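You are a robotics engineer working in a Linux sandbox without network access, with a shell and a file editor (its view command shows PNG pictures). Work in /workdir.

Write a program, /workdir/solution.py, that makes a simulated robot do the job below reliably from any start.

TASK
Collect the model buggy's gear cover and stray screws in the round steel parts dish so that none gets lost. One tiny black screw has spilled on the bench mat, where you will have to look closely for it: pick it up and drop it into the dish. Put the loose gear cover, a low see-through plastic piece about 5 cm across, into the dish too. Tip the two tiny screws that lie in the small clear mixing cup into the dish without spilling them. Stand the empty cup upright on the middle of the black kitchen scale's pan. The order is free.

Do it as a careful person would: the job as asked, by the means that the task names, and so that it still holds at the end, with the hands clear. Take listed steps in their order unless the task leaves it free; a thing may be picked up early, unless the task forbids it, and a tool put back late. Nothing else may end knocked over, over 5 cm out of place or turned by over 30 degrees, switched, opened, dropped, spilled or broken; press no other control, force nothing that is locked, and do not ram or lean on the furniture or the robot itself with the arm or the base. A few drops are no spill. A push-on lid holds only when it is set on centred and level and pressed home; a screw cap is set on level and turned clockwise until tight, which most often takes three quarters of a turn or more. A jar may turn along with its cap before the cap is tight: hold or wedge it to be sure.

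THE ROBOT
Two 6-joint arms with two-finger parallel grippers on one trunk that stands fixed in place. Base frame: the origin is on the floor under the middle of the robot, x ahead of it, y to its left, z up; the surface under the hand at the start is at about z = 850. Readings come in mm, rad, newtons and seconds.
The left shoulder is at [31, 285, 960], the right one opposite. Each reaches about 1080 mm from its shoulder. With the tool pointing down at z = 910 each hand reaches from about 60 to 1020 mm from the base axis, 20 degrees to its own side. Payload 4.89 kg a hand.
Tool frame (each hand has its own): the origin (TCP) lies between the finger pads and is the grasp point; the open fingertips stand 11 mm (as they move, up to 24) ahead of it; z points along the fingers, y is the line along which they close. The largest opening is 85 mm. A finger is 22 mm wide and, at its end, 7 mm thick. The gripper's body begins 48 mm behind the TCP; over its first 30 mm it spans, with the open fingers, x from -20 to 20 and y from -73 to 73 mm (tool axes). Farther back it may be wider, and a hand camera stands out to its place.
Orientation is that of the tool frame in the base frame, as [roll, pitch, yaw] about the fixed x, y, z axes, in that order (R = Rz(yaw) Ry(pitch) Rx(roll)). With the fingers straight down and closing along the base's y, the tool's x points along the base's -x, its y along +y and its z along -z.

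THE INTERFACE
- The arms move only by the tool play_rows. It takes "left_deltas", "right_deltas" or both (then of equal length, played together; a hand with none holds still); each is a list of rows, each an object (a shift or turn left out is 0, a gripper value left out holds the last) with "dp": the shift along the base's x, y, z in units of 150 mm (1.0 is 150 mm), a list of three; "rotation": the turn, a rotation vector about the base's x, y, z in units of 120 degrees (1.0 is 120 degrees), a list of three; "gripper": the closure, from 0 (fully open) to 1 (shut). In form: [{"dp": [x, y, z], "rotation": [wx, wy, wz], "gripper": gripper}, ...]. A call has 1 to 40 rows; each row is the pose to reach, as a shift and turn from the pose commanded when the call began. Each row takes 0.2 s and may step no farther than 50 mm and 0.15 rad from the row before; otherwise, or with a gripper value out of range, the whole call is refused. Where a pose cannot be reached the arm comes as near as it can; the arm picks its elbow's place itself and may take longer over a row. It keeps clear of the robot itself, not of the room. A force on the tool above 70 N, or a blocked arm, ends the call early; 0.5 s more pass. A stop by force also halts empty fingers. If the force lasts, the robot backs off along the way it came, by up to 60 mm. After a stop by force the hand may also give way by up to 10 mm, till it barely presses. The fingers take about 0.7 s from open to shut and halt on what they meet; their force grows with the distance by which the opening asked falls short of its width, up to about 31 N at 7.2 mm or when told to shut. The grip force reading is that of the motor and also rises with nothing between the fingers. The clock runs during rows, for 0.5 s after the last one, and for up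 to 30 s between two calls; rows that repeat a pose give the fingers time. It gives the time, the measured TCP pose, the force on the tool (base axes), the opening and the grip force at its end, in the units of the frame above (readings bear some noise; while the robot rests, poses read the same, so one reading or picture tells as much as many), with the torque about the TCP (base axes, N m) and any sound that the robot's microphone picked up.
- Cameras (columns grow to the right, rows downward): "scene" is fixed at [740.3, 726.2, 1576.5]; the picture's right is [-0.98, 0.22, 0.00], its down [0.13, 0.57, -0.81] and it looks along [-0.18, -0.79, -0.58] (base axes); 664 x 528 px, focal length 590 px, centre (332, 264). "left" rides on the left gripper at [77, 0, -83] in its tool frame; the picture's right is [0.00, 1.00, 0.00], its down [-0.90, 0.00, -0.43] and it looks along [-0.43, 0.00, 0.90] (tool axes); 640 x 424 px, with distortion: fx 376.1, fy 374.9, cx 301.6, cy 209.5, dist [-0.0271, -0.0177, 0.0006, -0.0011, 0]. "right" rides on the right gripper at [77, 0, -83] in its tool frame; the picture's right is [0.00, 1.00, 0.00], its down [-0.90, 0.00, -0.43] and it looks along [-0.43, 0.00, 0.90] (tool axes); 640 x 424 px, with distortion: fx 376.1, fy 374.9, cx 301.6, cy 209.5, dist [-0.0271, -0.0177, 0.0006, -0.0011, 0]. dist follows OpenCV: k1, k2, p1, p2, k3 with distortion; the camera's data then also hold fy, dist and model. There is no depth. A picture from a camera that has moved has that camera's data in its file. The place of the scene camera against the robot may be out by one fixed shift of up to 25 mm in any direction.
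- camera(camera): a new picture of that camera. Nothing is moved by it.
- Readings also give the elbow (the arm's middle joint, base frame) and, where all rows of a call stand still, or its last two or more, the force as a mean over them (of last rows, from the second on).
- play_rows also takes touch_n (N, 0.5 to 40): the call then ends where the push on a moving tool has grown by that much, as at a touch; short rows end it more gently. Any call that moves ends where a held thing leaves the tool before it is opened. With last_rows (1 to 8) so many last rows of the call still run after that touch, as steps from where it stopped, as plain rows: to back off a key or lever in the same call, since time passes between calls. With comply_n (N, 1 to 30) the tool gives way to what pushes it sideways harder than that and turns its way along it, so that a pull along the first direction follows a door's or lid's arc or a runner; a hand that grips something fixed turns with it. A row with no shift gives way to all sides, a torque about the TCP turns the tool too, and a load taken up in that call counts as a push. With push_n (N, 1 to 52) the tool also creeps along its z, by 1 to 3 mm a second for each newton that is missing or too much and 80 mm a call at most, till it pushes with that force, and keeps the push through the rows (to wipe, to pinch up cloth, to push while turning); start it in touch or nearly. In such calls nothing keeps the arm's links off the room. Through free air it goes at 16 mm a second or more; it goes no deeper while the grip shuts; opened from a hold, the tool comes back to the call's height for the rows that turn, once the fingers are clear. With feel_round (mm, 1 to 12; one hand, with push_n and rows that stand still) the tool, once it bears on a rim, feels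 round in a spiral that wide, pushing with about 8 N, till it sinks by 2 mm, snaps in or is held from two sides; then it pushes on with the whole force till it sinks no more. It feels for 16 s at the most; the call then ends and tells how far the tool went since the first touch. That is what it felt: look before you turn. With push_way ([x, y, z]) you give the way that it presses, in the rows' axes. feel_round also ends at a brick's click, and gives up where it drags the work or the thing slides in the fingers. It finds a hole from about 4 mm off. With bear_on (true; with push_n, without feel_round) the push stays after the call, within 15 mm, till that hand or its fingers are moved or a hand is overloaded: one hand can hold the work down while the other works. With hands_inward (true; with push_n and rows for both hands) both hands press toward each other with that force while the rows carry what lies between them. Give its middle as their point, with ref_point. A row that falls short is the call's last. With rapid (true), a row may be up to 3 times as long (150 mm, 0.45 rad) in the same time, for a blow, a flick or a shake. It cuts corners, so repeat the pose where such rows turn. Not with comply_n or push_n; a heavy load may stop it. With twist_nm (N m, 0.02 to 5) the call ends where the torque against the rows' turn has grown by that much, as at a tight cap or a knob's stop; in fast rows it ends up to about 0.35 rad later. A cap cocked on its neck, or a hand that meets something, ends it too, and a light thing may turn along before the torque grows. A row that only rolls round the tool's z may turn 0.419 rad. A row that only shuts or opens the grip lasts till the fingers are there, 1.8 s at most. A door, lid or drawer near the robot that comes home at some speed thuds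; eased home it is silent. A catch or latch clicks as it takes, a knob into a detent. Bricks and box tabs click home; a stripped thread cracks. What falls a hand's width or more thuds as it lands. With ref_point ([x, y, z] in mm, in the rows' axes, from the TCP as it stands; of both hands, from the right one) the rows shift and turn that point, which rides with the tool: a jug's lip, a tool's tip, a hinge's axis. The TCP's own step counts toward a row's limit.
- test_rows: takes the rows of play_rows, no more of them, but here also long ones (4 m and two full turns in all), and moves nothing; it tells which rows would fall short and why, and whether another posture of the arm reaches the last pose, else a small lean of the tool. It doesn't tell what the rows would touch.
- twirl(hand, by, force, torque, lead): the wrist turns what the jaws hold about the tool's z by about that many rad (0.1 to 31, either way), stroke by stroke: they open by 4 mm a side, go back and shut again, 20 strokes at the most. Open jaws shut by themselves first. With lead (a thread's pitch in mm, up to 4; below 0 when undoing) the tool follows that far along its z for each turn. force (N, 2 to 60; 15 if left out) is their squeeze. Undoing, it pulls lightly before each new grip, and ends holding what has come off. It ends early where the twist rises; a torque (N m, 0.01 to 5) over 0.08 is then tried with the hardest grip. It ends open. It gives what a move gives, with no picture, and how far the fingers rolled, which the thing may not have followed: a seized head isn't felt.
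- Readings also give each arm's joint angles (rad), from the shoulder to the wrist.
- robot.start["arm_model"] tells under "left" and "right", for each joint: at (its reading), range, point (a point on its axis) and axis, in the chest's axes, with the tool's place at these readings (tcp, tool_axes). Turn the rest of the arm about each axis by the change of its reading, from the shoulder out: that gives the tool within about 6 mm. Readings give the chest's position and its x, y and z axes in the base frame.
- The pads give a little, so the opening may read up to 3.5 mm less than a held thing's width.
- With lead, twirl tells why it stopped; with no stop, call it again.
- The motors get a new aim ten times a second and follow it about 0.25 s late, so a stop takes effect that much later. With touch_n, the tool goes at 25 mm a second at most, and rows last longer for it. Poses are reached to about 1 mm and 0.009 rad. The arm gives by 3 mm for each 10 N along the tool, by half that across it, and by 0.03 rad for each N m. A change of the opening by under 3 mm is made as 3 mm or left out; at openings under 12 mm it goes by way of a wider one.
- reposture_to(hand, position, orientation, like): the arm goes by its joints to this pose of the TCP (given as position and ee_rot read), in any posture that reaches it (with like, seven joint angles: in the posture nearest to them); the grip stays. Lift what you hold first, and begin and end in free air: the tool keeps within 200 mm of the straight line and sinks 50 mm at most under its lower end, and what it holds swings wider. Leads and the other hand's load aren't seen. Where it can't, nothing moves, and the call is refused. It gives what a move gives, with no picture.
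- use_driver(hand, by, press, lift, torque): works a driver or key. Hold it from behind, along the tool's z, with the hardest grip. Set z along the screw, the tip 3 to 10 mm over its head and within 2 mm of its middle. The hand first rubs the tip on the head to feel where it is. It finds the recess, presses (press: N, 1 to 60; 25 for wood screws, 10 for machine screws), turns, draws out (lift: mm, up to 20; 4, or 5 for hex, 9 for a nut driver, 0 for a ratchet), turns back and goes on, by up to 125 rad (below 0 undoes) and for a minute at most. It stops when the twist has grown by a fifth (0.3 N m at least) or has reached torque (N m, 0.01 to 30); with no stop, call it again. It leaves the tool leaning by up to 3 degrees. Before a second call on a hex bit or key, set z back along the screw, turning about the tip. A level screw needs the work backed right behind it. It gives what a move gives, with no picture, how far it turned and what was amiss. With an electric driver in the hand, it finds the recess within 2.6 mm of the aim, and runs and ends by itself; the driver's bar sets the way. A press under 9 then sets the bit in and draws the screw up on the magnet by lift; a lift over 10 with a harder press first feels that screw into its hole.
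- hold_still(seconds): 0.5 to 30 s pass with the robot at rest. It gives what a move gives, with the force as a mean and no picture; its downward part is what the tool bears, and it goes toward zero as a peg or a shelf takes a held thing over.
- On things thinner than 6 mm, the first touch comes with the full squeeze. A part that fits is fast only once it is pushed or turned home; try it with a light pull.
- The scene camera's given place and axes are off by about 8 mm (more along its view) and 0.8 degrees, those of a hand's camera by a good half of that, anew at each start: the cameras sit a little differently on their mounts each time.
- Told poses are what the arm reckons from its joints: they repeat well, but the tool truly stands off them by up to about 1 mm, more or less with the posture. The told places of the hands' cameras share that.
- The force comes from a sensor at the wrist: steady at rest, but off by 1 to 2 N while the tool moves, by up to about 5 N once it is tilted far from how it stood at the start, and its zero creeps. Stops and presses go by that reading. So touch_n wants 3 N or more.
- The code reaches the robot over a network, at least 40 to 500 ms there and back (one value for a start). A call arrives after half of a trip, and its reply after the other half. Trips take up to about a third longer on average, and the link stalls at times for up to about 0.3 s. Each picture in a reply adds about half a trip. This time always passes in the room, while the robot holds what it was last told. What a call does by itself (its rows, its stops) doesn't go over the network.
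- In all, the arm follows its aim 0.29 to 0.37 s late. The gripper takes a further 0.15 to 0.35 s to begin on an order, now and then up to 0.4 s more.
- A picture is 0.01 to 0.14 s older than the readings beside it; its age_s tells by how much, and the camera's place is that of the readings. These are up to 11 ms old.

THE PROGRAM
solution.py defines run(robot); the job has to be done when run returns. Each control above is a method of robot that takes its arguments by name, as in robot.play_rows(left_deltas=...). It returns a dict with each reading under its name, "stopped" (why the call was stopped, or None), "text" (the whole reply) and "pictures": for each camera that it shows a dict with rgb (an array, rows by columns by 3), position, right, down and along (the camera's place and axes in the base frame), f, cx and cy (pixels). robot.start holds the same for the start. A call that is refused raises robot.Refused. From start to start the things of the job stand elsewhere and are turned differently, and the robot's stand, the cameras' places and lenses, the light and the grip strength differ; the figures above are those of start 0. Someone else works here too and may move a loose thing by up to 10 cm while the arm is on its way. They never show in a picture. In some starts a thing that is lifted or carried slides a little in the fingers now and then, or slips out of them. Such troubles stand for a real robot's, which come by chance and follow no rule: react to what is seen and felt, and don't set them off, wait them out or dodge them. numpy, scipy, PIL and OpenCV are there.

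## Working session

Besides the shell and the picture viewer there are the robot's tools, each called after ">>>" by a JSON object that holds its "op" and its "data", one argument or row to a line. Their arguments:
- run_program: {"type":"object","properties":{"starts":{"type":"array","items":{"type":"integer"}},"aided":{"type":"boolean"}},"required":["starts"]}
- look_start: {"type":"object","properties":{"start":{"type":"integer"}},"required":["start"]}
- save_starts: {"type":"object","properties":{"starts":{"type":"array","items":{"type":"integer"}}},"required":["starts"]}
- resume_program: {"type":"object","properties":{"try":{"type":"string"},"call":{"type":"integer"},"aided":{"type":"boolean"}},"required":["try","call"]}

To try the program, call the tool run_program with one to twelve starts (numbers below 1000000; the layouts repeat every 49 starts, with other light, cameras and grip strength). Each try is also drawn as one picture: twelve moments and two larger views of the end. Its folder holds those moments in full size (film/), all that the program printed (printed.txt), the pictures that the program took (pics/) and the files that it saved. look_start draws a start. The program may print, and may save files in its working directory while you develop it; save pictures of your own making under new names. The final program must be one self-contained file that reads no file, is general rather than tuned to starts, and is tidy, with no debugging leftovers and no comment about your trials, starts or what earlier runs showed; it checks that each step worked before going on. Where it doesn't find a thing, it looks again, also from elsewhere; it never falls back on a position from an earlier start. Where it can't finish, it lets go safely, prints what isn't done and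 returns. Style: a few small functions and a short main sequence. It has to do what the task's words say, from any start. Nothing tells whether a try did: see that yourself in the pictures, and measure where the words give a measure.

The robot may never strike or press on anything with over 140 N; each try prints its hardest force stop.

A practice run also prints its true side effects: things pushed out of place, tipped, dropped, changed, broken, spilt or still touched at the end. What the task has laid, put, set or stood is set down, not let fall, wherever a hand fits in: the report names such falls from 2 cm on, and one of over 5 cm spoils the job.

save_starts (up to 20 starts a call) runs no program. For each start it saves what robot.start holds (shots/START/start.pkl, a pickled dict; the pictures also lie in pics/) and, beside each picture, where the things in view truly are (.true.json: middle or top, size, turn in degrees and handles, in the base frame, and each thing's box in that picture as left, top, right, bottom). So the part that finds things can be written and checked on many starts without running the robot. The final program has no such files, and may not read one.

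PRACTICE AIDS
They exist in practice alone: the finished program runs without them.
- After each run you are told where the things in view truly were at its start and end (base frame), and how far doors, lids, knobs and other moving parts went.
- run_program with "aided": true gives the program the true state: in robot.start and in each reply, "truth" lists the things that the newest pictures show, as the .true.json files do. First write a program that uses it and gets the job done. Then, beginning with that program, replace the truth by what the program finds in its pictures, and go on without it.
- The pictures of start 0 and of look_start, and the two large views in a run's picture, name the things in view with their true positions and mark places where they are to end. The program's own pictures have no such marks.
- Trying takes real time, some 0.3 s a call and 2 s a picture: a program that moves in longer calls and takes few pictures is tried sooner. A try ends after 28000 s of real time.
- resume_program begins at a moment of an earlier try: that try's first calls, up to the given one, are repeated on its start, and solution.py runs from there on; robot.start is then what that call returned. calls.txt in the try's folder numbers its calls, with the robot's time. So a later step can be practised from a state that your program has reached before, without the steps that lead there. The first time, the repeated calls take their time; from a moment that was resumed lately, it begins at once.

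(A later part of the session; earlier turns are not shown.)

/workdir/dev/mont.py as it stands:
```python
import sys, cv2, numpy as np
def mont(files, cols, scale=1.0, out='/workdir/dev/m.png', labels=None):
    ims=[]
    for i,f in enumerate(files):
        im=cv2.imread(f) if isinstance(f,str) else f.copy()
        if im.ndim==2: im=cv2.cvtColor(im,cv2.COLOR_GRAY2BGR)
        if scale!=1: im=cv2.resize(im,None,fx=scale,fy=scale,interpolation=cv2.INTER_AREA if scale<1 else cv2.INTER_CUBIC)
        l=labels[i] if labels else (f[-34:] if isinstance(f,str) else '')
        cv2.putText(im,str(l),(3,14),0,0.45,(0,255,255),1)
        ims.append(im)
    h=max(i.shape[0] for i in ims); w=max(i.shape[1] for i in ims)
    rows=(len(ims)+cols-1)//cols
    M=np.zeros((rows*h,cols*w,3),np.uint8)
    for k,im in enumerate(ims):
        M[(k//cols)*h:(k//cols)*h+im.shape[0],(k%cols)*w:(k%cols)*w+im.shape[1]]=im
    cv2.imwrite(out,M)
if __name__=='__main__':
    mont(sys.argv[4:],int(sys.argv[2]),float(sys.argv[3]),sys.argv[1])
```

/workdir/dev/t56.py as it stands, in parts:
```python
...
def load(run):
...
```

>>> {"op": "run_program", "data": {
  "starts": [1078,1131,1181,1231,1284,1334,1384,1435,1486,1567,1610,1656]
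}}

```text
start 1078: the program ran to its end; ended at 384 s after 170 calls; force stops 0; side effects: none; picture: runs/056_start1078/film.png
truly, at the start (base frame, mm): steel parts dish middle [593.0, -108.0, 871.0], turned -27.0 degrees; clear gear cover middle [957.0, -35.0, 858.0], turned -21.0 degrees; mixing cup middle [410.0, 52.0, 878.0], turned 170.0 degrees; kitchen scale pan top [508.0, 190.0, 868.0], turned -90.0 degrees; kitchen scale middle [490.0, 190.0, 859.0], turned -90.0 degrees; kitchen scale tare button middle [404.0, 135.0, 869.0], slid to -0.0 (shut 0.0, open 2.0); front suspension arm middle [686.0, 214.0, 875.0], turned to -0.1 degrees (shut -2.0, open 11.0); steering knuckle middle [688.0, 241.0, 877.0], turned to -0.0 degrees (shut -25.0, open 25.0); ribbed front wheel middle [688.0, 248.0, 877.0], turned -3.0 degrees; tie rod middle [702.0, 218.0, 877.0], slid to -0.0 (shut -7.0, open 7.0); front suspension arm middle [688.0, 137.0, 875.0], turned to -0.1 degrees (shut -2.0, open 11.0); steering knuckle middle [690.0, 109.0, 877.0], turned to -0.0 degrees (shut -25.0, open 25.0); steering bellcrank middle [714.0, 186.0, 872.0], turned to -0.0 degrees (shut -25.0, open 25.0); tie rod middle [705.0, 132.0, 877.0], slid to -0.0 (shut -7.0, open 7.0); ribbed front wheel middle [690.0, 100.0, 877.0], turned 0.0 degrees; steering bellcrank middle [715.0, 166.0, 872.0], turned to -0.0 degrees (shut -25.0, open 25.0)
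truly, at the end (base frame, mm): motor screw middle [624.0, -94.0, 866.0], turned 30.0 degrees; steel parts dish middle [593.0, -108.0, 871.0], turned -27.0 degrees; clear gear cover middle [578.0, -105.0, 873.0], turned -13.0 degrees; mixing cup middle [509.0, 189.0, 896.0], turned 159.0 degrees; kitchen scale pan top [508.0, 190.0, 868.0], turned -90.0 degrees
truly, parts that move: kitchen scale tare button slides from 0 (shut) to 2 (open) mm: -0 at the start, -0 to -0 on the way, -0 at the end; front suspension arm turns from -2 (shut) to 11 (open) degrees: -0.1 at the start, -0.1 to -0.1 on the way, -0.1 at the end; steering knuckle turns from -25 (shut) to 25 (open) degrees: -0 at the start, -0 to -0 on the way, -0 at the end; tie rod slides from -7 (shut) to 7 (open) mm: -0 at the start, -0 to -0 on the way, -0 at the end; front suspension arm turns from -2 (shut) to 11 (open) degrees: -0.1 at the start, -0.1 to -0.1 on the way, -0.1 at the end; steering knuckle turns from -25 (shut) to 25 (open) degrees: -0 at the start, -0 to -0 on the way, -0 at the end; steering bellcrank turns from -25 (shut) to 25 (open) degrees: -0 at the start, -0 to -0 on the way, -0 at the end; steering bellcrank turns from -25 (shut) to 25 (open) degrees: -0 at the start, -0 to -0 on the way, -0 at the end

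start 1131: the program ran to its end; ended at 406 s after 237 calls; force stops 0; side effects: none; picture: runs/056_start1131/film.png
truly, at the start (base frame, mm): steel parts dish middle [543.0, -310.0, 871.0], turned 27.0 degrees; clear gear cover middle [892.0, -145.0, 858.0], turned 111.0 degrees; mixing cup middle [550.0, 5.0, 878.0], turned 87.0 degrees; kitchen scale pan top [558.0, 190.0, 868.0], turned -90.0 degrees; kitchen scale tare button middle [454.0, 135.0, 869.0], slid to -0.0 (shut 0.0, open 2.0); battery pack middle [710.0, -310.0, 858.0], turned -102.0 degrees; battery pack middle [715.0, -380.0, 858.0], turned -10.0 degrees; kitchen scale middle [540.0, 190.0, 859.0], turned -90.0 degrees; battery pack middle [780.0, -350.0, 858.0], turned -82.0 degrees; brushed motor middle [790.0, -220.0, 866.0], turned -90.0 degrees
truly, at the end (base frame, mm): steel parts dish middle [543.0, -310.0, 871.0], turned 27.0 degrees; clear gear cover middle [524.0, -317.0, 873.0], turned 164.0 degrees; mixing cup middle [559.0, 190.0, 896.0], turned 91.0 degrees; kitchen scale pan top [558.0, 190.0, 868.0], turned -90.0 degrees
truly, parts that move: kitchen scale tare button slides from 0 (shut) to 2 (open) mm: -0 at the start, -0 to -0 on the way, -0 at the end; servo tester switch slides from 0 (shut) to 8 (open) mm: 0 at the start, 0 to 0 on the way, 0 at the end; servo tester knob turns from -70 (shut) to 70 (open) degrees: -0 at the start, -0 to -0 on the way, -0 at the end; front suspension arm turns from -2 (shut) to 11 (open) degrees: -0.1 at the start, -0.1 to -0.1 on the way, -0.1 at the end; tie rod slides from -7 (shut) to 7 (open) mm: -0 at the start, -0 to -0 on the way, -0 at the end; steering bellcrank turns from -25 (shut) to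 25 (open) degrees: -0 at the start, -0 to -0 on the way, -0 at the end; steering bellcrank turns from -25 (shut) to 25 (open) degrees: -0 at the start, -0 to -0 on the way, -0 at the end; front suspension arm turns from -2 (shut) to 11 (open) degrees: -0.1 at the start, -0.1 to -0.1 on the way, -0.1 at the end
empty_cup: the cup does not stand empty on the middle of the pan

start 1181: the program ran to its end; ended at 329 s after 166 calls; force stops 0; side effects: none; picture: runs/056_start1181/film.png
truly, at the start (base frame, mm): steel parts dish middle [534.0, -238.0, 871.0], turned 118.0 degrees; clear gear cover middle [933.0, -147.0, 858.0], turned -60.0 degrees; mixing cup middle [627.0, 11.0, 878.0], turned 167.0 degrees; kitchen scale pan top [558.0, 190.0, 868.0], turned -90.0 degrees; kitchen scale tare button middle [454.0, 135.0, 869.0], slid to -0.0 (shut 0.0, open 2.0); battery pack middle [710.0, -310.0, 858.0], turned -102.0 degrees; kitchen scale middle [540.0, 190.0, 859.0], turned -90.0 degrees; battery pack middle [715.0, -380.0, 858.0], turned -10.0 degrees
truly, at the end (base frame, mm): steel parts dish middle [534.0, -238.0, 871.0], turned 118.0 degrees; clear gear cover middle [524.0, -251.0, 874.0], turned -9.0 degrees; mixing cup middle [558.0, 191.0, 896.0], turned -180.0 degrees; kitchen scale pan top [558.0, 190.0, 868.0], turned -90.0 degrees
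truly, parts that move: kitchen scale tare button slides from 0 (shut) to 2 (open) mm: -0 at the start, -0 to -0 on the way, -0 at the end; servo tester switch slides from 0 (shut) to 8 (open) mm: 0 at the start, 0 to 0 on the way, 0 at the end; servo tester knob turns from -70 (shut) to 70 (open) degrees: -0 at the start, -0 to -0 on the way, -0 at the end; front suspension arm turns from -2 (shut) to 11 (open) degrees: -0.1 at the start, -0.1 to -0.1 on the way, -0.1 at the end; tie rod slides from -7 (shut) to 7 (open) mm: -0 at the start, -0 to -0 on the way, -0 at the end; steering bellcrank turns from -25 (shut) to 25 (open) degrees: -0 at the start, -0 to -0 on the way, -0 at the end; steering rack slides from -7 (shut) to 7 (open) mm: -0 at the start, -0 to -0 on the way, -0 at the end; steering bellcrank turns from -25 (shut) to 25 (open) degrees: -0 at the start, -0 to -0 on the way, -0 at the end

start 1231: the program ran to its end; ended at 314 s after 167 calls; force stops 0; side effects: none; picture: runs/056_start1231/film.png
truly, at the start (base frame, mm): steel parts dish middle [534.0, -260.0, 871.0], turned 158.0 degrees; clear gear cover middle [752.0, -207.0, 858.0], turned -141.0 degrees; mixing cup middle [490.0, -33.0, 878.0], turned -69.0 degrees; kitchen scale pan top [558.0, 140.0, 868.0], turned -90.0 degrees; kitchen scale tare button middle [454.0, 85.0, 869.0], slid to -0.0 (shut 0.0, open 2.0); kitchen scale middle [540.0, 140.0, 859.0], turned -90.0 degrees; ribbed front wheel middle [740.0, 50.0, 877.0], turned 0.0 degrees; front suspension arm middle [738.0, 87.0, 875.0], turned to -0.1 degrees (shut -2.0, open 11.0); front suspension arm middle [736.0, 164.0, 875.0], turned to -0.1 degrees (shut -2.0, open 11.0); steering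 rack middle [752.0, 126.0, 870.0], slid to -0.0 (shut -7.0, open 7.0); steering knuckle middle [738.0, 191.0, 877.0], turned to -0.0 degrees (shut -25.0, open 25.0); ribbed front wheel middle [738.0, 198.0, 877.0], turned -3.0 degrees; tie rod middle [752.0, 168.0, 877.0], slid to -0.0 (shut -7.0, open 7.0); steering bellcrank middle [765.0, 116.0, 872.0], turned to -0.0 degrees (shut -25.0, open 25.0); steering bellcrank middle [764.0, 136.0, 872.0], turned to -0.0 degrees (shut -25.0, open 25.0); drag link middle [778.0, 107.0, 879.0], slid to -0.0 (shut -6.0, open 6.0)
truly, at the end (base frame, mm): steel parts dish middle [534.0, -260.0, 871.0], turned 158.0 degrees; clear gear cover middle [518.0, -249.0, 873.0], turned 162.0 degrees; mixing cup middle [559.0, 139.0, 896.0], turned -57.0 degrees; kitchen scale pan top [558.0, 140.0, 868.0], turned -90.0 degrees
truly, parts that move: kitchen scale tare button slides from 0 (shut) to 2 (open) mm: -0 at the start, -0 to -0 on the way, -0 at the end; front suspension arm turns from -2 (shut) to 11 (open) degrees: -0.1 at the start, -0.1 to -0.1 on the way, -0.1 at the end; front suspension arm turns from -2 (shut) to 11 (open) degrees: -0.1 at the start, -0.1 to -0.1 on the way, -0.1 at the end; steering rack slides from -7 (shut) to 7 (open) mm: -0 at the start, -0 to -0 on the way, -0 at the end; steering knuckle turns from -25 (shut) to 25 (open) degrees: -0 at the start, -0 to -0 on the way, -0 at the end; tie rod slides from -7 (shut) to 7 (open) mm: -0 at the start, -0 to -0 on the way, -0 at the end; steering bellcrank turns from -25 (shut) to 25 (open) degrees: -0 at the start, -0 to -0 on the way, -0 at the end; steering bellcrank turns from -25 (shut) to 25 (open) degrees: -0 at the start, -0 to -0 on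 the way, -0 at the end

start 1284: the program ran to its end; ended at 307 s after 168 calls; force stops 0; side effects: none; picture: runs/056_start1284/film.png
truly, at the start (base frame, mm): steel parts dish middle [562.0, -425.0, 871.0], turned 138.0 degrees; clear gear cover middle [945.0, -161.0, 858.0], turned 163.0 degrees; mixing cup middle [499.0, -44.0, 878.0], turned 44.0 degrees; kitchen scale pan top [558.0, 190.0, 868.0], turned -90.0 degrees; kitchen scale tare button middle [454.0, 135.0, 869.0], slid to -0.0 (shut 0.0, open 2.0); kitchen scale middle [540.0, 190.0, 859.0], turned -90.0 degrees; ribbed front wheel middle [740.0, 100.0, 877.0], turned 0.0 degrees; front suspension arm middle [738.0, 137.0, 875.0], turned to -0.1 degrees (shut -2.0, open 11.0)
truly, at the end (base frame, mm): steel parts dish middle [562.0, -425.0, 871.0], turned 138.0 degrees; clear gear cover middle [546.0, -416.0, 873.0], turned 110.0 degrees; mixing cup middle [560.0, 190.0, 896.0], turned 53.0 degrees; kitchen scale pan top [558.0, 190.0, 868.0], turned -90.0 degrees
truly, parts that move: kitchen scale tare button slides from 0 (shut) to 2 (open) mm: -0 at the start, -0 to -0 on the way, -0 at the end; front suspension arm turns from -2 (shut) to 11 (open) degrees: -0.1 at the start, -0.1 to -0.1 on the way, -0.1 at the end; servo tester switch slides from 0 (shut) to 8 (open) mm: 0 at the start, 0 to 0 on the way, 0 at the end; servo tester knob turns from -70 (shut) to 70 (open) degrees: -0 at the start, -0 to -0 on the way, -0 at the end; front suspension arm turns from -2 (shut) to 11 (open) degrees: -0.1 at the start, -0.1 to -0.1 on the way, -0.1 at the end; tie rod slides from -7 (shut) to 7 (open) mm: -0 at the start, -0 to -0 on the way, -0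 at the end; steering bellcrank turns from -25 (shut) to 25 (open) degrees: -0 at the start, -0 to -0 on the way, -0 at the end; front suspension arm turns from -2 (shut) to 11 (open) degrees: -0.1 at the start, -0.1 to -0.1 on the way, -0.1 at the end

start 1334: the program ran to its end; ended at 366 s after 172 calls; force stops 0; side effects: none; picture: runs/056_start1334/film.png
truly, at the start (base frame, mm): steel parts dish middle [497.0, -229.0, 871.0], turned -41.0 degrees; clear gear cover middle [816.0, 110.0, 858.0], turned 180.0 degrees; mixing cup middle [534.0, -47.0, 878.0], turned 12.0 degrees; kitchen scale pan top [558.0, 240.0, 868.0], turned -90.0 degrees; kitchen scale tare button middle [454.0, 185.0, 869.0], slid to -0.0 (shut 0.0, open 2.0); kitchen scale middle [540.0, 240.0, 859.0], turned -90.0 degrees; battery pack middle [710.0, -260.0, 858.0], turned -102.0 degrees; battery pack middle [715.0, -330.0, 858.0], turned -10.0 degrees
truly, at the end (base frame, mm): motor screw middle [528.0, -225.0, 866.0], turned -178.0 degrees; steel parts dish middle [497.0, -229.0, 871.0], turned -41.0 degrees; clear gear cover middle [484.0, -200.0, 873.0], turned 84.0 degrees; mixing cup middle [559.0, 238.0, 896.0], turned 38.0 degrees; cover screw middle [509.0, -246.0, 866.0], turned 102.0 degrees; cover screw middle [528.0, -256.0, 865.0], turned 67.0 degrees; kitchen scale pan top [558.0, 240.0, 868.0], turned -90.0 degrees
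truly, parts that move: kitchen scale tare button slides from 0 (shut) to 2 (open) mm: -0 at the start, -0 to -0 on the way, -0 at the end; front suspension arm turns from -2 (shut) to 11 (open) degrees: -0.1 at the start, -0.1 to -0.1 on the way, -0.1 at the end; tie rod slides from -7 (shut) to 7 (open) mm: -0 at the start, -0 to -0 on the way, -0 at the end; servo tester switch slides from 0 (shut) to 8 (open) mm: 0 at the start, 0 to 0 on the way, 0 at the end; servo tester knob turns from -70 (shut) to 70 (open) degrees: -0 at the start, -0 to -0 on the way, -0 at the end; steering rack slides from -7 (shut) to 7 (open) mm: -0 at the start, -0 to -0 on the way, -0 at the end; steering bellcrank turns from -25 (shut) to 25 (open) degrees: -0 at the start, -0 to -0 on the way, -0 at the end; front suspension arm turns from -2 (shut) to 11 (open) degrees: -0.1 at the start, -0.1 to -0.1 on the way, -0.1 at the end

start 1384: the program ran to its end; ended at 387 s after 169 calls; force stops 0; side effects: none; picture: runs/056_start1384/film.png
truly, at the start (base frame, mm): steel parts dish middle [646.0, -71.0, 871.0], turned -166.0 degrees; clear gear cover middle [701.0, 95.0, 858.0], turned 25.0 degrees; mixing cup middle [427.0, 3.0, 878.0], turned -157.0 degrees; kitchen scale pan top [558.0, 240.0, 868.0], turned -90.0 degrees; kitchen scale middle [540.0, 240.0, 859.0], turned -90.0 degrees; kitchen scale tare button middle [454.0, 185.0, 869.0], slid to -0.0 (shut 0.0, open 2.0); front suspension arm middle [736.0, 264.0, 875.0], turned to -0.1 degrees (shut -2.0, open 11.0); steering knuckle middle [738.0, 291.0, 877.0], turned to -0.0 degrees (shut -25.0, open 25.0); ribbed front wheel middle [738.0, 298.0, 877.0], turned -3.0 degrees; front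 suspension arm middle [738.0, 187.0, 875.0], turned to -0.1 degrees (shut -2.0, open 11.0); steering knuckle middle [740.0, 159.0, 877.0], turned to -0.0 degrees (shut -25.0, open 25.0); ribbed front wheel middle [740.0, 150.0, 877.0], turned 0.0 degrees; tie rod middle [755.0, 182.0, 877.0], slid to -0.0 (shut -7.0, open 7.0); steering bellcrank middle [764.0, 236.0, 872.0], turned to -0.0 degrees (shut -25.0, open 25.0); steering bellcrank middle [765.0, 216.0, 872.0], turned to -0.0 degrees (shut -25.0, open 25.0); drag link middle [779.0, 207.0, 879.0], slid to -0.0 (shut -6.0, open 6.0)
truly, at the end (base frame, mm): motor screw middle [670.0, -60.0, 866.0], turned 30.0 degrees; steel parts dish middle [646.0, -71.0, 871.0], turned -166.0 degrees; clear gear cover middle [631.0, -63.0, 873.0], turned 91.0 degrees; mixing cup middle [558.0, 238.0, 896.0], turned -153.0 degrees; cover screw middle [660.0, -107.0, 865.0], turned -29.0 degrees; cover screw middle [653.0, -75.0, 866.0], turned -3.0 degrees; kitchen scale pan top [558.0, 240.0, 868.0], turned -90.0 degrees
truly, parts that move: kitchen scale tare button slides from 0 (shut) to 2 (open) mm: -0 at the start, -0 to -0 on the way, -0 at the end; front suspension arm turns from -2 (shut) to 11 (open) degrees: -0.1 at the start, -0.1 to -0.1 on the way, -0.1 at the end; steering knuckle turns from -25 (shut) to 25 (open) degrees: -0 at the start, -0 to -0 on the way, -0 at the end; front suspension arm turns from -2 (shut) to 11 (open) degrees: -0.1 at the start, -0.1 to -0.1 on the way, -0.1 at the end; steering knuckle turns from -25 (shut) to 25 (open) degrees: -0 at the start, -0 to -0 on the way, -0 at the end; tie rod slides from -7 (shut) to 7 (open) mm: -0 at the start, -0 to -0 on the way, -0 at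 the end; steering bellcrank turns from -25 (shut) to 25 (open) degrees: -0 at the start, -0 to -0 on the way, -0 at the end; steering bellcrank turns from -25 (shut) to 25 (open) degrees: -0 at the start, -0 to -0 on the way, -0 at the end

start 1435: the program ran to its end; ended at 342 s after 170 calls; force stops 0; side effects: none; picture: runs/056_start1435/film.png
truly, at the start (base frame, mm): steel parts dish middle [484.0, -207.0, 871.0], turned -93.0 degrees; clear gear cover middle [968.0, -110.0, 858.0], turned 136.0 degrees; mixing cup middle [415.0, -19.0, 878.0], turned 145.0 degrees; kitchen scale pan top [508.0, 190.0, 868.0], turned -90.0 degrees; kitchen scale tare button middle [404.0, 135.0, 869.0], slid to -0.0 (shut 0.0, open 2.0); kitchen scale middle [490.0, 190.0, 859.0], turned -90.0 degrees
truly, at the end (base frame, mm): motor screw middle [515.0, -194.0, 866.0], turned 28.0 degrees; steel parts dish middle [484.0, -207.0, 871.0], turned -93.0 degrees; clear gear cover middle [487.0, -190.0, 873.0], turned 165.0 degrees; mixing cup middle [509.0, 190.0, 896.0], turned 151.0 degrees; kitchen scale pan top [508.0, 190.0, 868.0], turned -90.0 degrees
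truly, parts that move: kitchen scale tare button slides from 0 (shut) to 2 (open) mm: -0 at the start, -0 to -0 on the way, -0 at the end; servo tester switch slides from 0 (shut) to 8 (open) mm: 0 at the start, 0 to 0 on the way, 0 at the end; servo tester knob turns from -70 (shut) to 70 (open) degrees: -0 at the start, -0 to -0 on the way, -0 at the end; front suspension arm turns from -2 (shut) to 11 (open) degrees: -0.1 at the start, -0.1 to -0.1 on the way, -0.1 at the end; tie rod slides from -7 (shut) to 7 (open) mm: -0 at the start, -0 to -0 on the way, -0 at the end; steering bellcrank turns from -25 (shut) to 25 (open) degrees: -0 at the start, -0 to -0 on the way, -0 at the end; steering rack slides from -7 (shut) to 7 (open) mm: -0 at the start, -0 to -0 on the way, -0 at the end; steering bellcrank turns from -25 (shut) to 25 (open) degrees: -0 at the start, -0 to -0 on the way, -0 at the end

start 1486: the program ran to its end; ended at 327 s after 168 calls; force stops 0; side effects: none; picture: runs/056_start1486/film.png
truly, at the start (base frame, mm): steel parts dish middle [459.0, -340.0, 871.0], turned 158.0 degrees; clear gear cover middle [904.0, -115.0, 858.0], turned -171.0 degrees; mixing cup middle [398.0, 38.0, 878.0], turned -18.0 degrees; kitchen scale pan top [508.0, 240.0, 868.0], turned -90.0 degrees; kitchen scale tare button middle [404.0, 185.0, 869.0], slid to -0.0 (shut 0.0, open 2.0); battery pack middle [660.0, -260.0, 858.0], turned -102.0 degrees; kitchen scale middle [490.0, 240.0, 859.0], turned -90.0 degrees; battery pack middle [665.0, -330.0, 858.0], turned -10.0 degrees
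truly, at the end (base frame, mm): steel parts dish middle [459.0, -340.0, 871.0], turned 158.0 degrees; clear gear cover middle [443.0, -329.0, 873.0], turned 132.0 degrees; mixing cup middle [510.0, 241.0, 896.0], turned -17.0 degrees; kitchen scale pan top [508.0, 240.0, 868.0], turned -90.0 degrees
truly, parts that move: kitchen scale tare button slides from 0 (shut) to 2 (open) mm: -0 at the start, -0 to -0 on the way, -0 at the end; front suspension arm turns from -2 (shut) to 11 (open) degrees: -0.1 at the start, -0.1 to -0.1 on the way, -0.1 at the end; front suspension arm turns from -2 (shut) to 11 (open) degrees: -0.1 at the start, -0.1 to -0.1 on the way, -0.1 at the end; tie rod slides from -7 (shut) to 7 (open) mm: -0 at the start, -0 to -0 on the way, -0 at the end; servo tester switch slides from 0 (shut) to 8 (open) mm: 0 at the start, 0 to 0 on the way, 0 at the end; servo tester knob turns from -70 (shut) to 70 (open) degrees: -0 at the start, -0 to -0 on the way, -0 at the end; steering bellcrank turns from -25 (shut) to 25 (open) degrees: -0 at the start, -0 to -0 on the way, -0 at the end; front suspension arm turns from -2 (shut) to 11 (open) degrees: -0.1 at the start, -0.1 to -0.1 on the way, -0.1 at the end

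start 1567: the program ran to its end; ended at 509 s after 231 calls; force stops 0; side effects: none; picture: runs/056_start1567/film.png
truly, at the start (base frame, mm): steel parts dish middle [585.0, -250.0, 871.0], turned -100.0 degrees; clear gear cover middle [1020.0, 182.0, 858.0], turned 156.0 degrees; mixing cup middle [436.0, 0.0, 878.0], turned 3.0 degrees; kitchen scale pan top [558.0, 190.0, 868.0], turned -90.0 degrees; kitchen scale tare button middle [454.0, 135.0, 869.0], slid to -0.0 (shut 0.0, open 2.0)
truly, at the end (base frame, mm): motor screw middle [608.0, -242.0, 866.0], turned 105.0 degrees; steel parts dish middle [585.0, -250.0, 871.0], turned -100.0 degrees; clear gear cover middle [568.0, -253.0, 875.0], turned 101.0 degrees; mixing cup middle [558.0, 191.0, 896.0], turned -3.0 degrees; cover screw middle [592.0, -256.0, 866.0], turned 171.0 degrees; cover screw middle [585.0, -272.0, 866.0], turned 110.0 degrees; kitchen scale pan top [558.0, 190.0, 868.0], turned -90.0 degrees
truly, parts that move: kitchen scale tare button slides from 0 (shut) to 2 (open) mm: -0 at the start, -0 to -0 on the way, -0 at the end; servo tester switch slides from 0 (shut) to 8 (open) mm: 0 at the start, 0 to 0 on the way, 0 at the end; servo tester knob turns from -70 (shut) to 70 (open) degrees: -0 at the start, -0 to -0 on the way, -0 at the end; front suspension arm turns from -2 (shut) to 11 (open) degrees: -0.1 at the start, -0.1 to -0.1 on the way, -0.1 at the end; tie rod slides from -7 (shut) to 7 (open) mm: -0 at the start, -0 to -0 on the way, -0 at the end; steering bellcrank turns from -25 (shut) to 25 (open) degrees: -0 at the start, -0 to -0 on the way, -0 at the end; steering bellcrank turns from -25 (shut) to 25 (open) degrees: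 -0 at the start, -0 to -0 on the way, -0 at the end; front suspension arm turns from -2 (shut) to 11 (open) degrees: -0.1 at the start, -0.1 to -0.1 on the way, -0.1 at the end
empty_cup: the cup does not stand empty on the middle of the pan

start 1610: the program ran to its end; ended at 324 s after 167 calls; force stops 0; side effects: none; picture: runs/056_start1610/film.png
truly, at the start (base frame, mm): steel parts dish middle [542.0, -489.0, 871.0], turned 155.0 degrees; clear gear cover middle [1014.0, 22.0, 858.0], turned -167.0 degrees; mixing cup middle [490.0, -182.0, 878.0], turned 109.0 degrees; kitchen scale pan top [558.0, 140.0, 868.0], turned -90.0 degrees; kitchen scale tare button middle [454.0, 85.0, 869.0], slid to -0.0 (shut 0.0, open 2.0); kitchen scale middle [540.0, 140.0, 859.0], turned -90.0 degrees
truly, at the end (base frame, mm): steel parts dish middle [542.0, -489.0, 871.0], turned 155.0 degrees; clear gear cover middle [547.0, -508.0, 873.0], turned 139.0 degrees; mixing cup middle [559.0, 138.0, 896.0], turned 138.0 degrees; kitchen scale pan top [558.0, 140.0, 868.0], turned -90.0 degrees
truly, parts that move: kitchen scale tare button slides from 0 (shut) to 2 (open) mm: -0 at the start, -0 to -0 on the way, -0 at the end; servo tester switch slides from 0 (shut) to 8 (open) mm: 0 at the start, 0 to 0 on the way, 0 at the end; servo tester knob turns from -70 (shut) to 70 (open) degrees: -0 at the start, -0 to -0 on the way, -0 at the end; front suspension arm turns from -2 (shut) to 11 (open) degrees: -0.1 at the start, -0.1 to -0.1 on the way, -0.1 at the end; tie rod slides from -7 (shut) to 7 (open) mm: -0 at the start, -0 to -0 on the way, -0 at the end; steering bellcrank turns from -25 (shut) to 25 (open) degrees: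 -0 at the start, -0 to -0 on the way, -0 at the end; pit stand turntable turns from 0 (shut) to 360 (open) degrees: 30 at the start, 30 to 30 on the way, 30 at the end; steering bellcrank turns from -25 (shut) to 25 (open) degrees: -0 at the start, -0 to -0 on the way, -0 at the end

start 1656: the program ran to its end; ended at 322 s after 170 calls; force stops 0; side effects: none; picture: runs/056_start1656/film.png
truly, at the start (base frame, mm): steel parts dish middle [460.0, -199.0, 871.0], turned -6.0 degrees; clear gear cover middle [971.0, -162.0, 858.0], turned -143.0 degrees; mixing cup middle [468.0, -13.0, 878.0], turned 95.0 degrees; kitchen scale pan top [508.0, 190.0, 868.0], turned -90.0 degrees; kitchen scale tare button middle [404.0, 135.0, 869.0], slid to -0.0 (shut 0.0, open 2.0); kitchen scale middle [490.0, 190.0, 859.0], turned -90.0 degrees; battery pack middle [660.0, -310.0, 858.0], turned -102.0 degrees; battery pack middle [665.0, -380.0, 858.0], turned -10.0 degrees
truly, at the end (base frame, mm): motor screw middle [491.0, -185.0, 866.0], turned 29.0 degrees; steel parts dish middle [460.0, -199.0, 871.0], turned -6.0 degrees; clear gear cover middle [441.0, -203.0, 873.0], turned 172.0 degrees; mixing cup middle [508.0, 189.0, 896.0], turned 104.0 degrees; kitchen scale pan top [508.0, 190.0, 868.0], turned -90.0 degrees
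truly, parts that move: kitchen scale tare button slides from 0 (shut) to 2 (open) mm: -0 at the start, -0 to -0 on the way, -0 at the end; servo tester switch slides from 0 (shut) to 8 (open) mm: 0 at the start, 0 to 0 on the way, 0 at the end; servo tester knob turns from -70 (shut) to 70 (open) degrees: -0 at the start, -0 to -0 on the way, -0 at the end; front suspension arm turns from -2 (shut) to 11 (open) degrees: -0.1 at the start, -0.1 to -0.1 on the way, -0.1 at the end; tie rod slides from -7 (shut) to 7 (open) mm: -0 at the start, -0 to -0 on the way, -0 at the end; steering bellcrank turns from -25 (shut) to 25 (open) degrees: -0 at the start, -0 to -0 on the way, -0 at the end; front suspension arm turns from -2 (shut) to 11 (open) degrees: -0.1 at the start, -0.1 to -0.1 on the way, -0.1 at the end; front suspension arm turns from -2 (shut) to 11 (open) degrees: -0.1 at the start, -0.1 to -0.1 on the way, -0.1 at the end
```

View /workdir/dev/m.png

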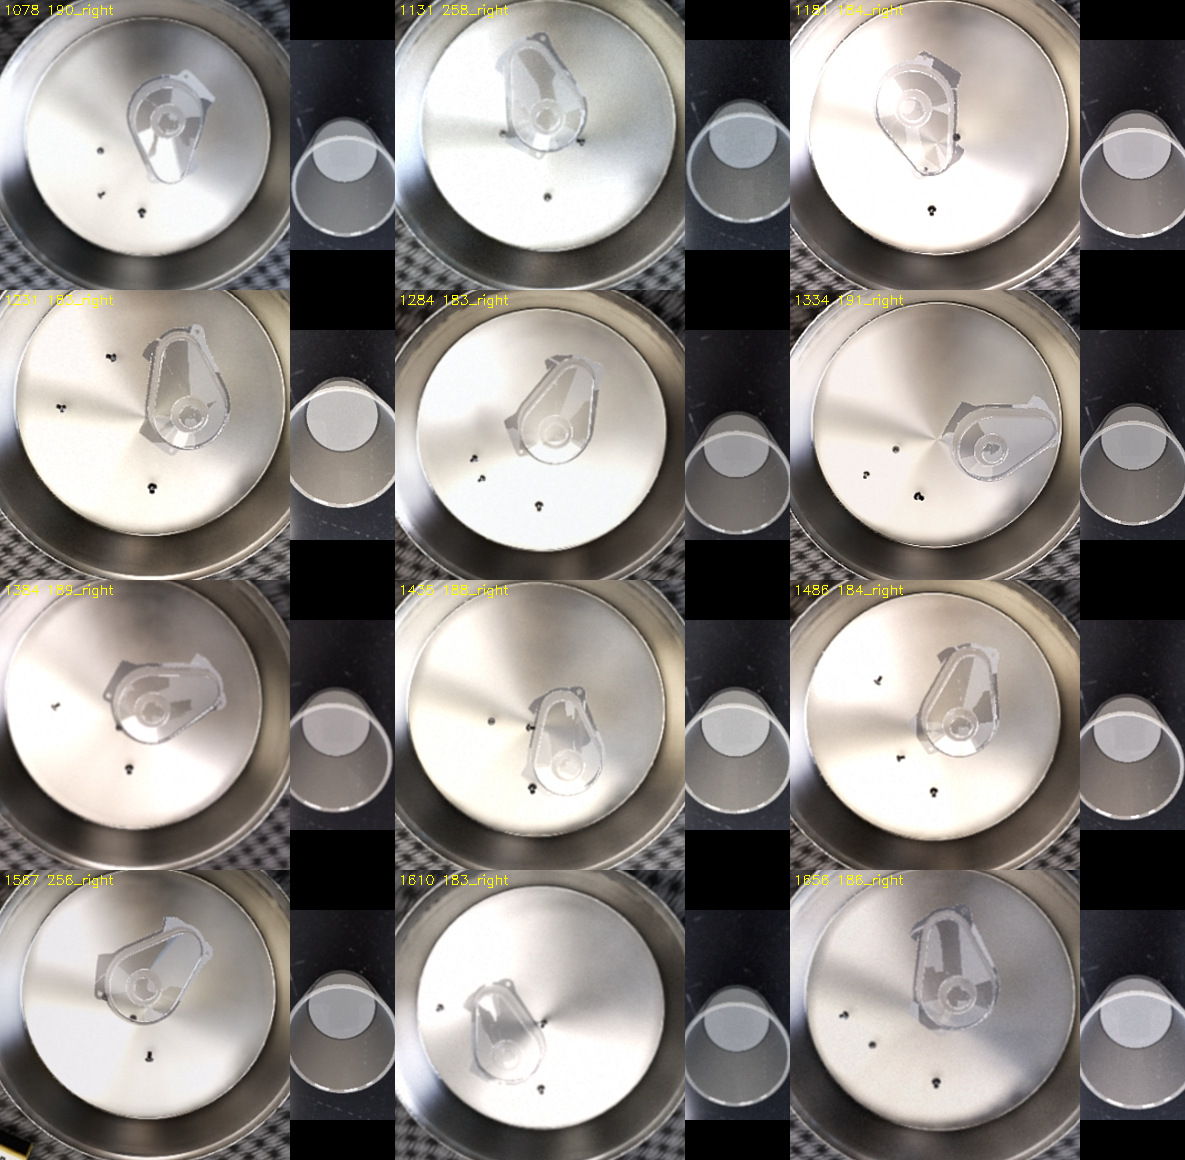

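```bash
cd /workdir; cat > dev/t63.py <<'E'
import sys,glob,json,cv2,numpy as np
sys.path.insert(0,'/workdir/dev')
from mont import mont
ims=[];lab=[]
for run,pan in (('056_start1131',(558,190)),('056_start1567',(558,190)),('054_start535',(608,190))):
    n=0
    for f in sorted(glob.glob(f'/workdir/runs/{run}/pics/*_right.json')):
        if int(f.split('/')[-1][:3])<135: continue
        c=json.load(open(f)); A=np.array([c['right'],c['down'],c['along']]); q=A@(np.r_[pan,880]-c['position'])
        u,v=q[0]/q[2]*c['f']+c['cx'],q[1]/q[2]*c['f']+c['cy']
        if q[2]<50 or q[2]>420 or abs(u-c['cx'])>130 or not 30<v<300 or n>=6: continue
        k=200/(2*65*c['f']/q[2]); n+=1
        ims.append(cv2.warpAffine(cv2.imread(f[:-4]+'png'),np.array([[k,0,100-k*u],[0,k,100-k*v]]),(200,200),flags=cv2.INTER_CUBIC)); lab.append(run[9:]+' '+f[-14:-11])
    while n<6: ims.append(ims[-1]*0); lab.append(''); n+=1
mont(ims,6,1.0,labels=lab)
E
python3 dev/t63.py
```

```text
(no output)
```

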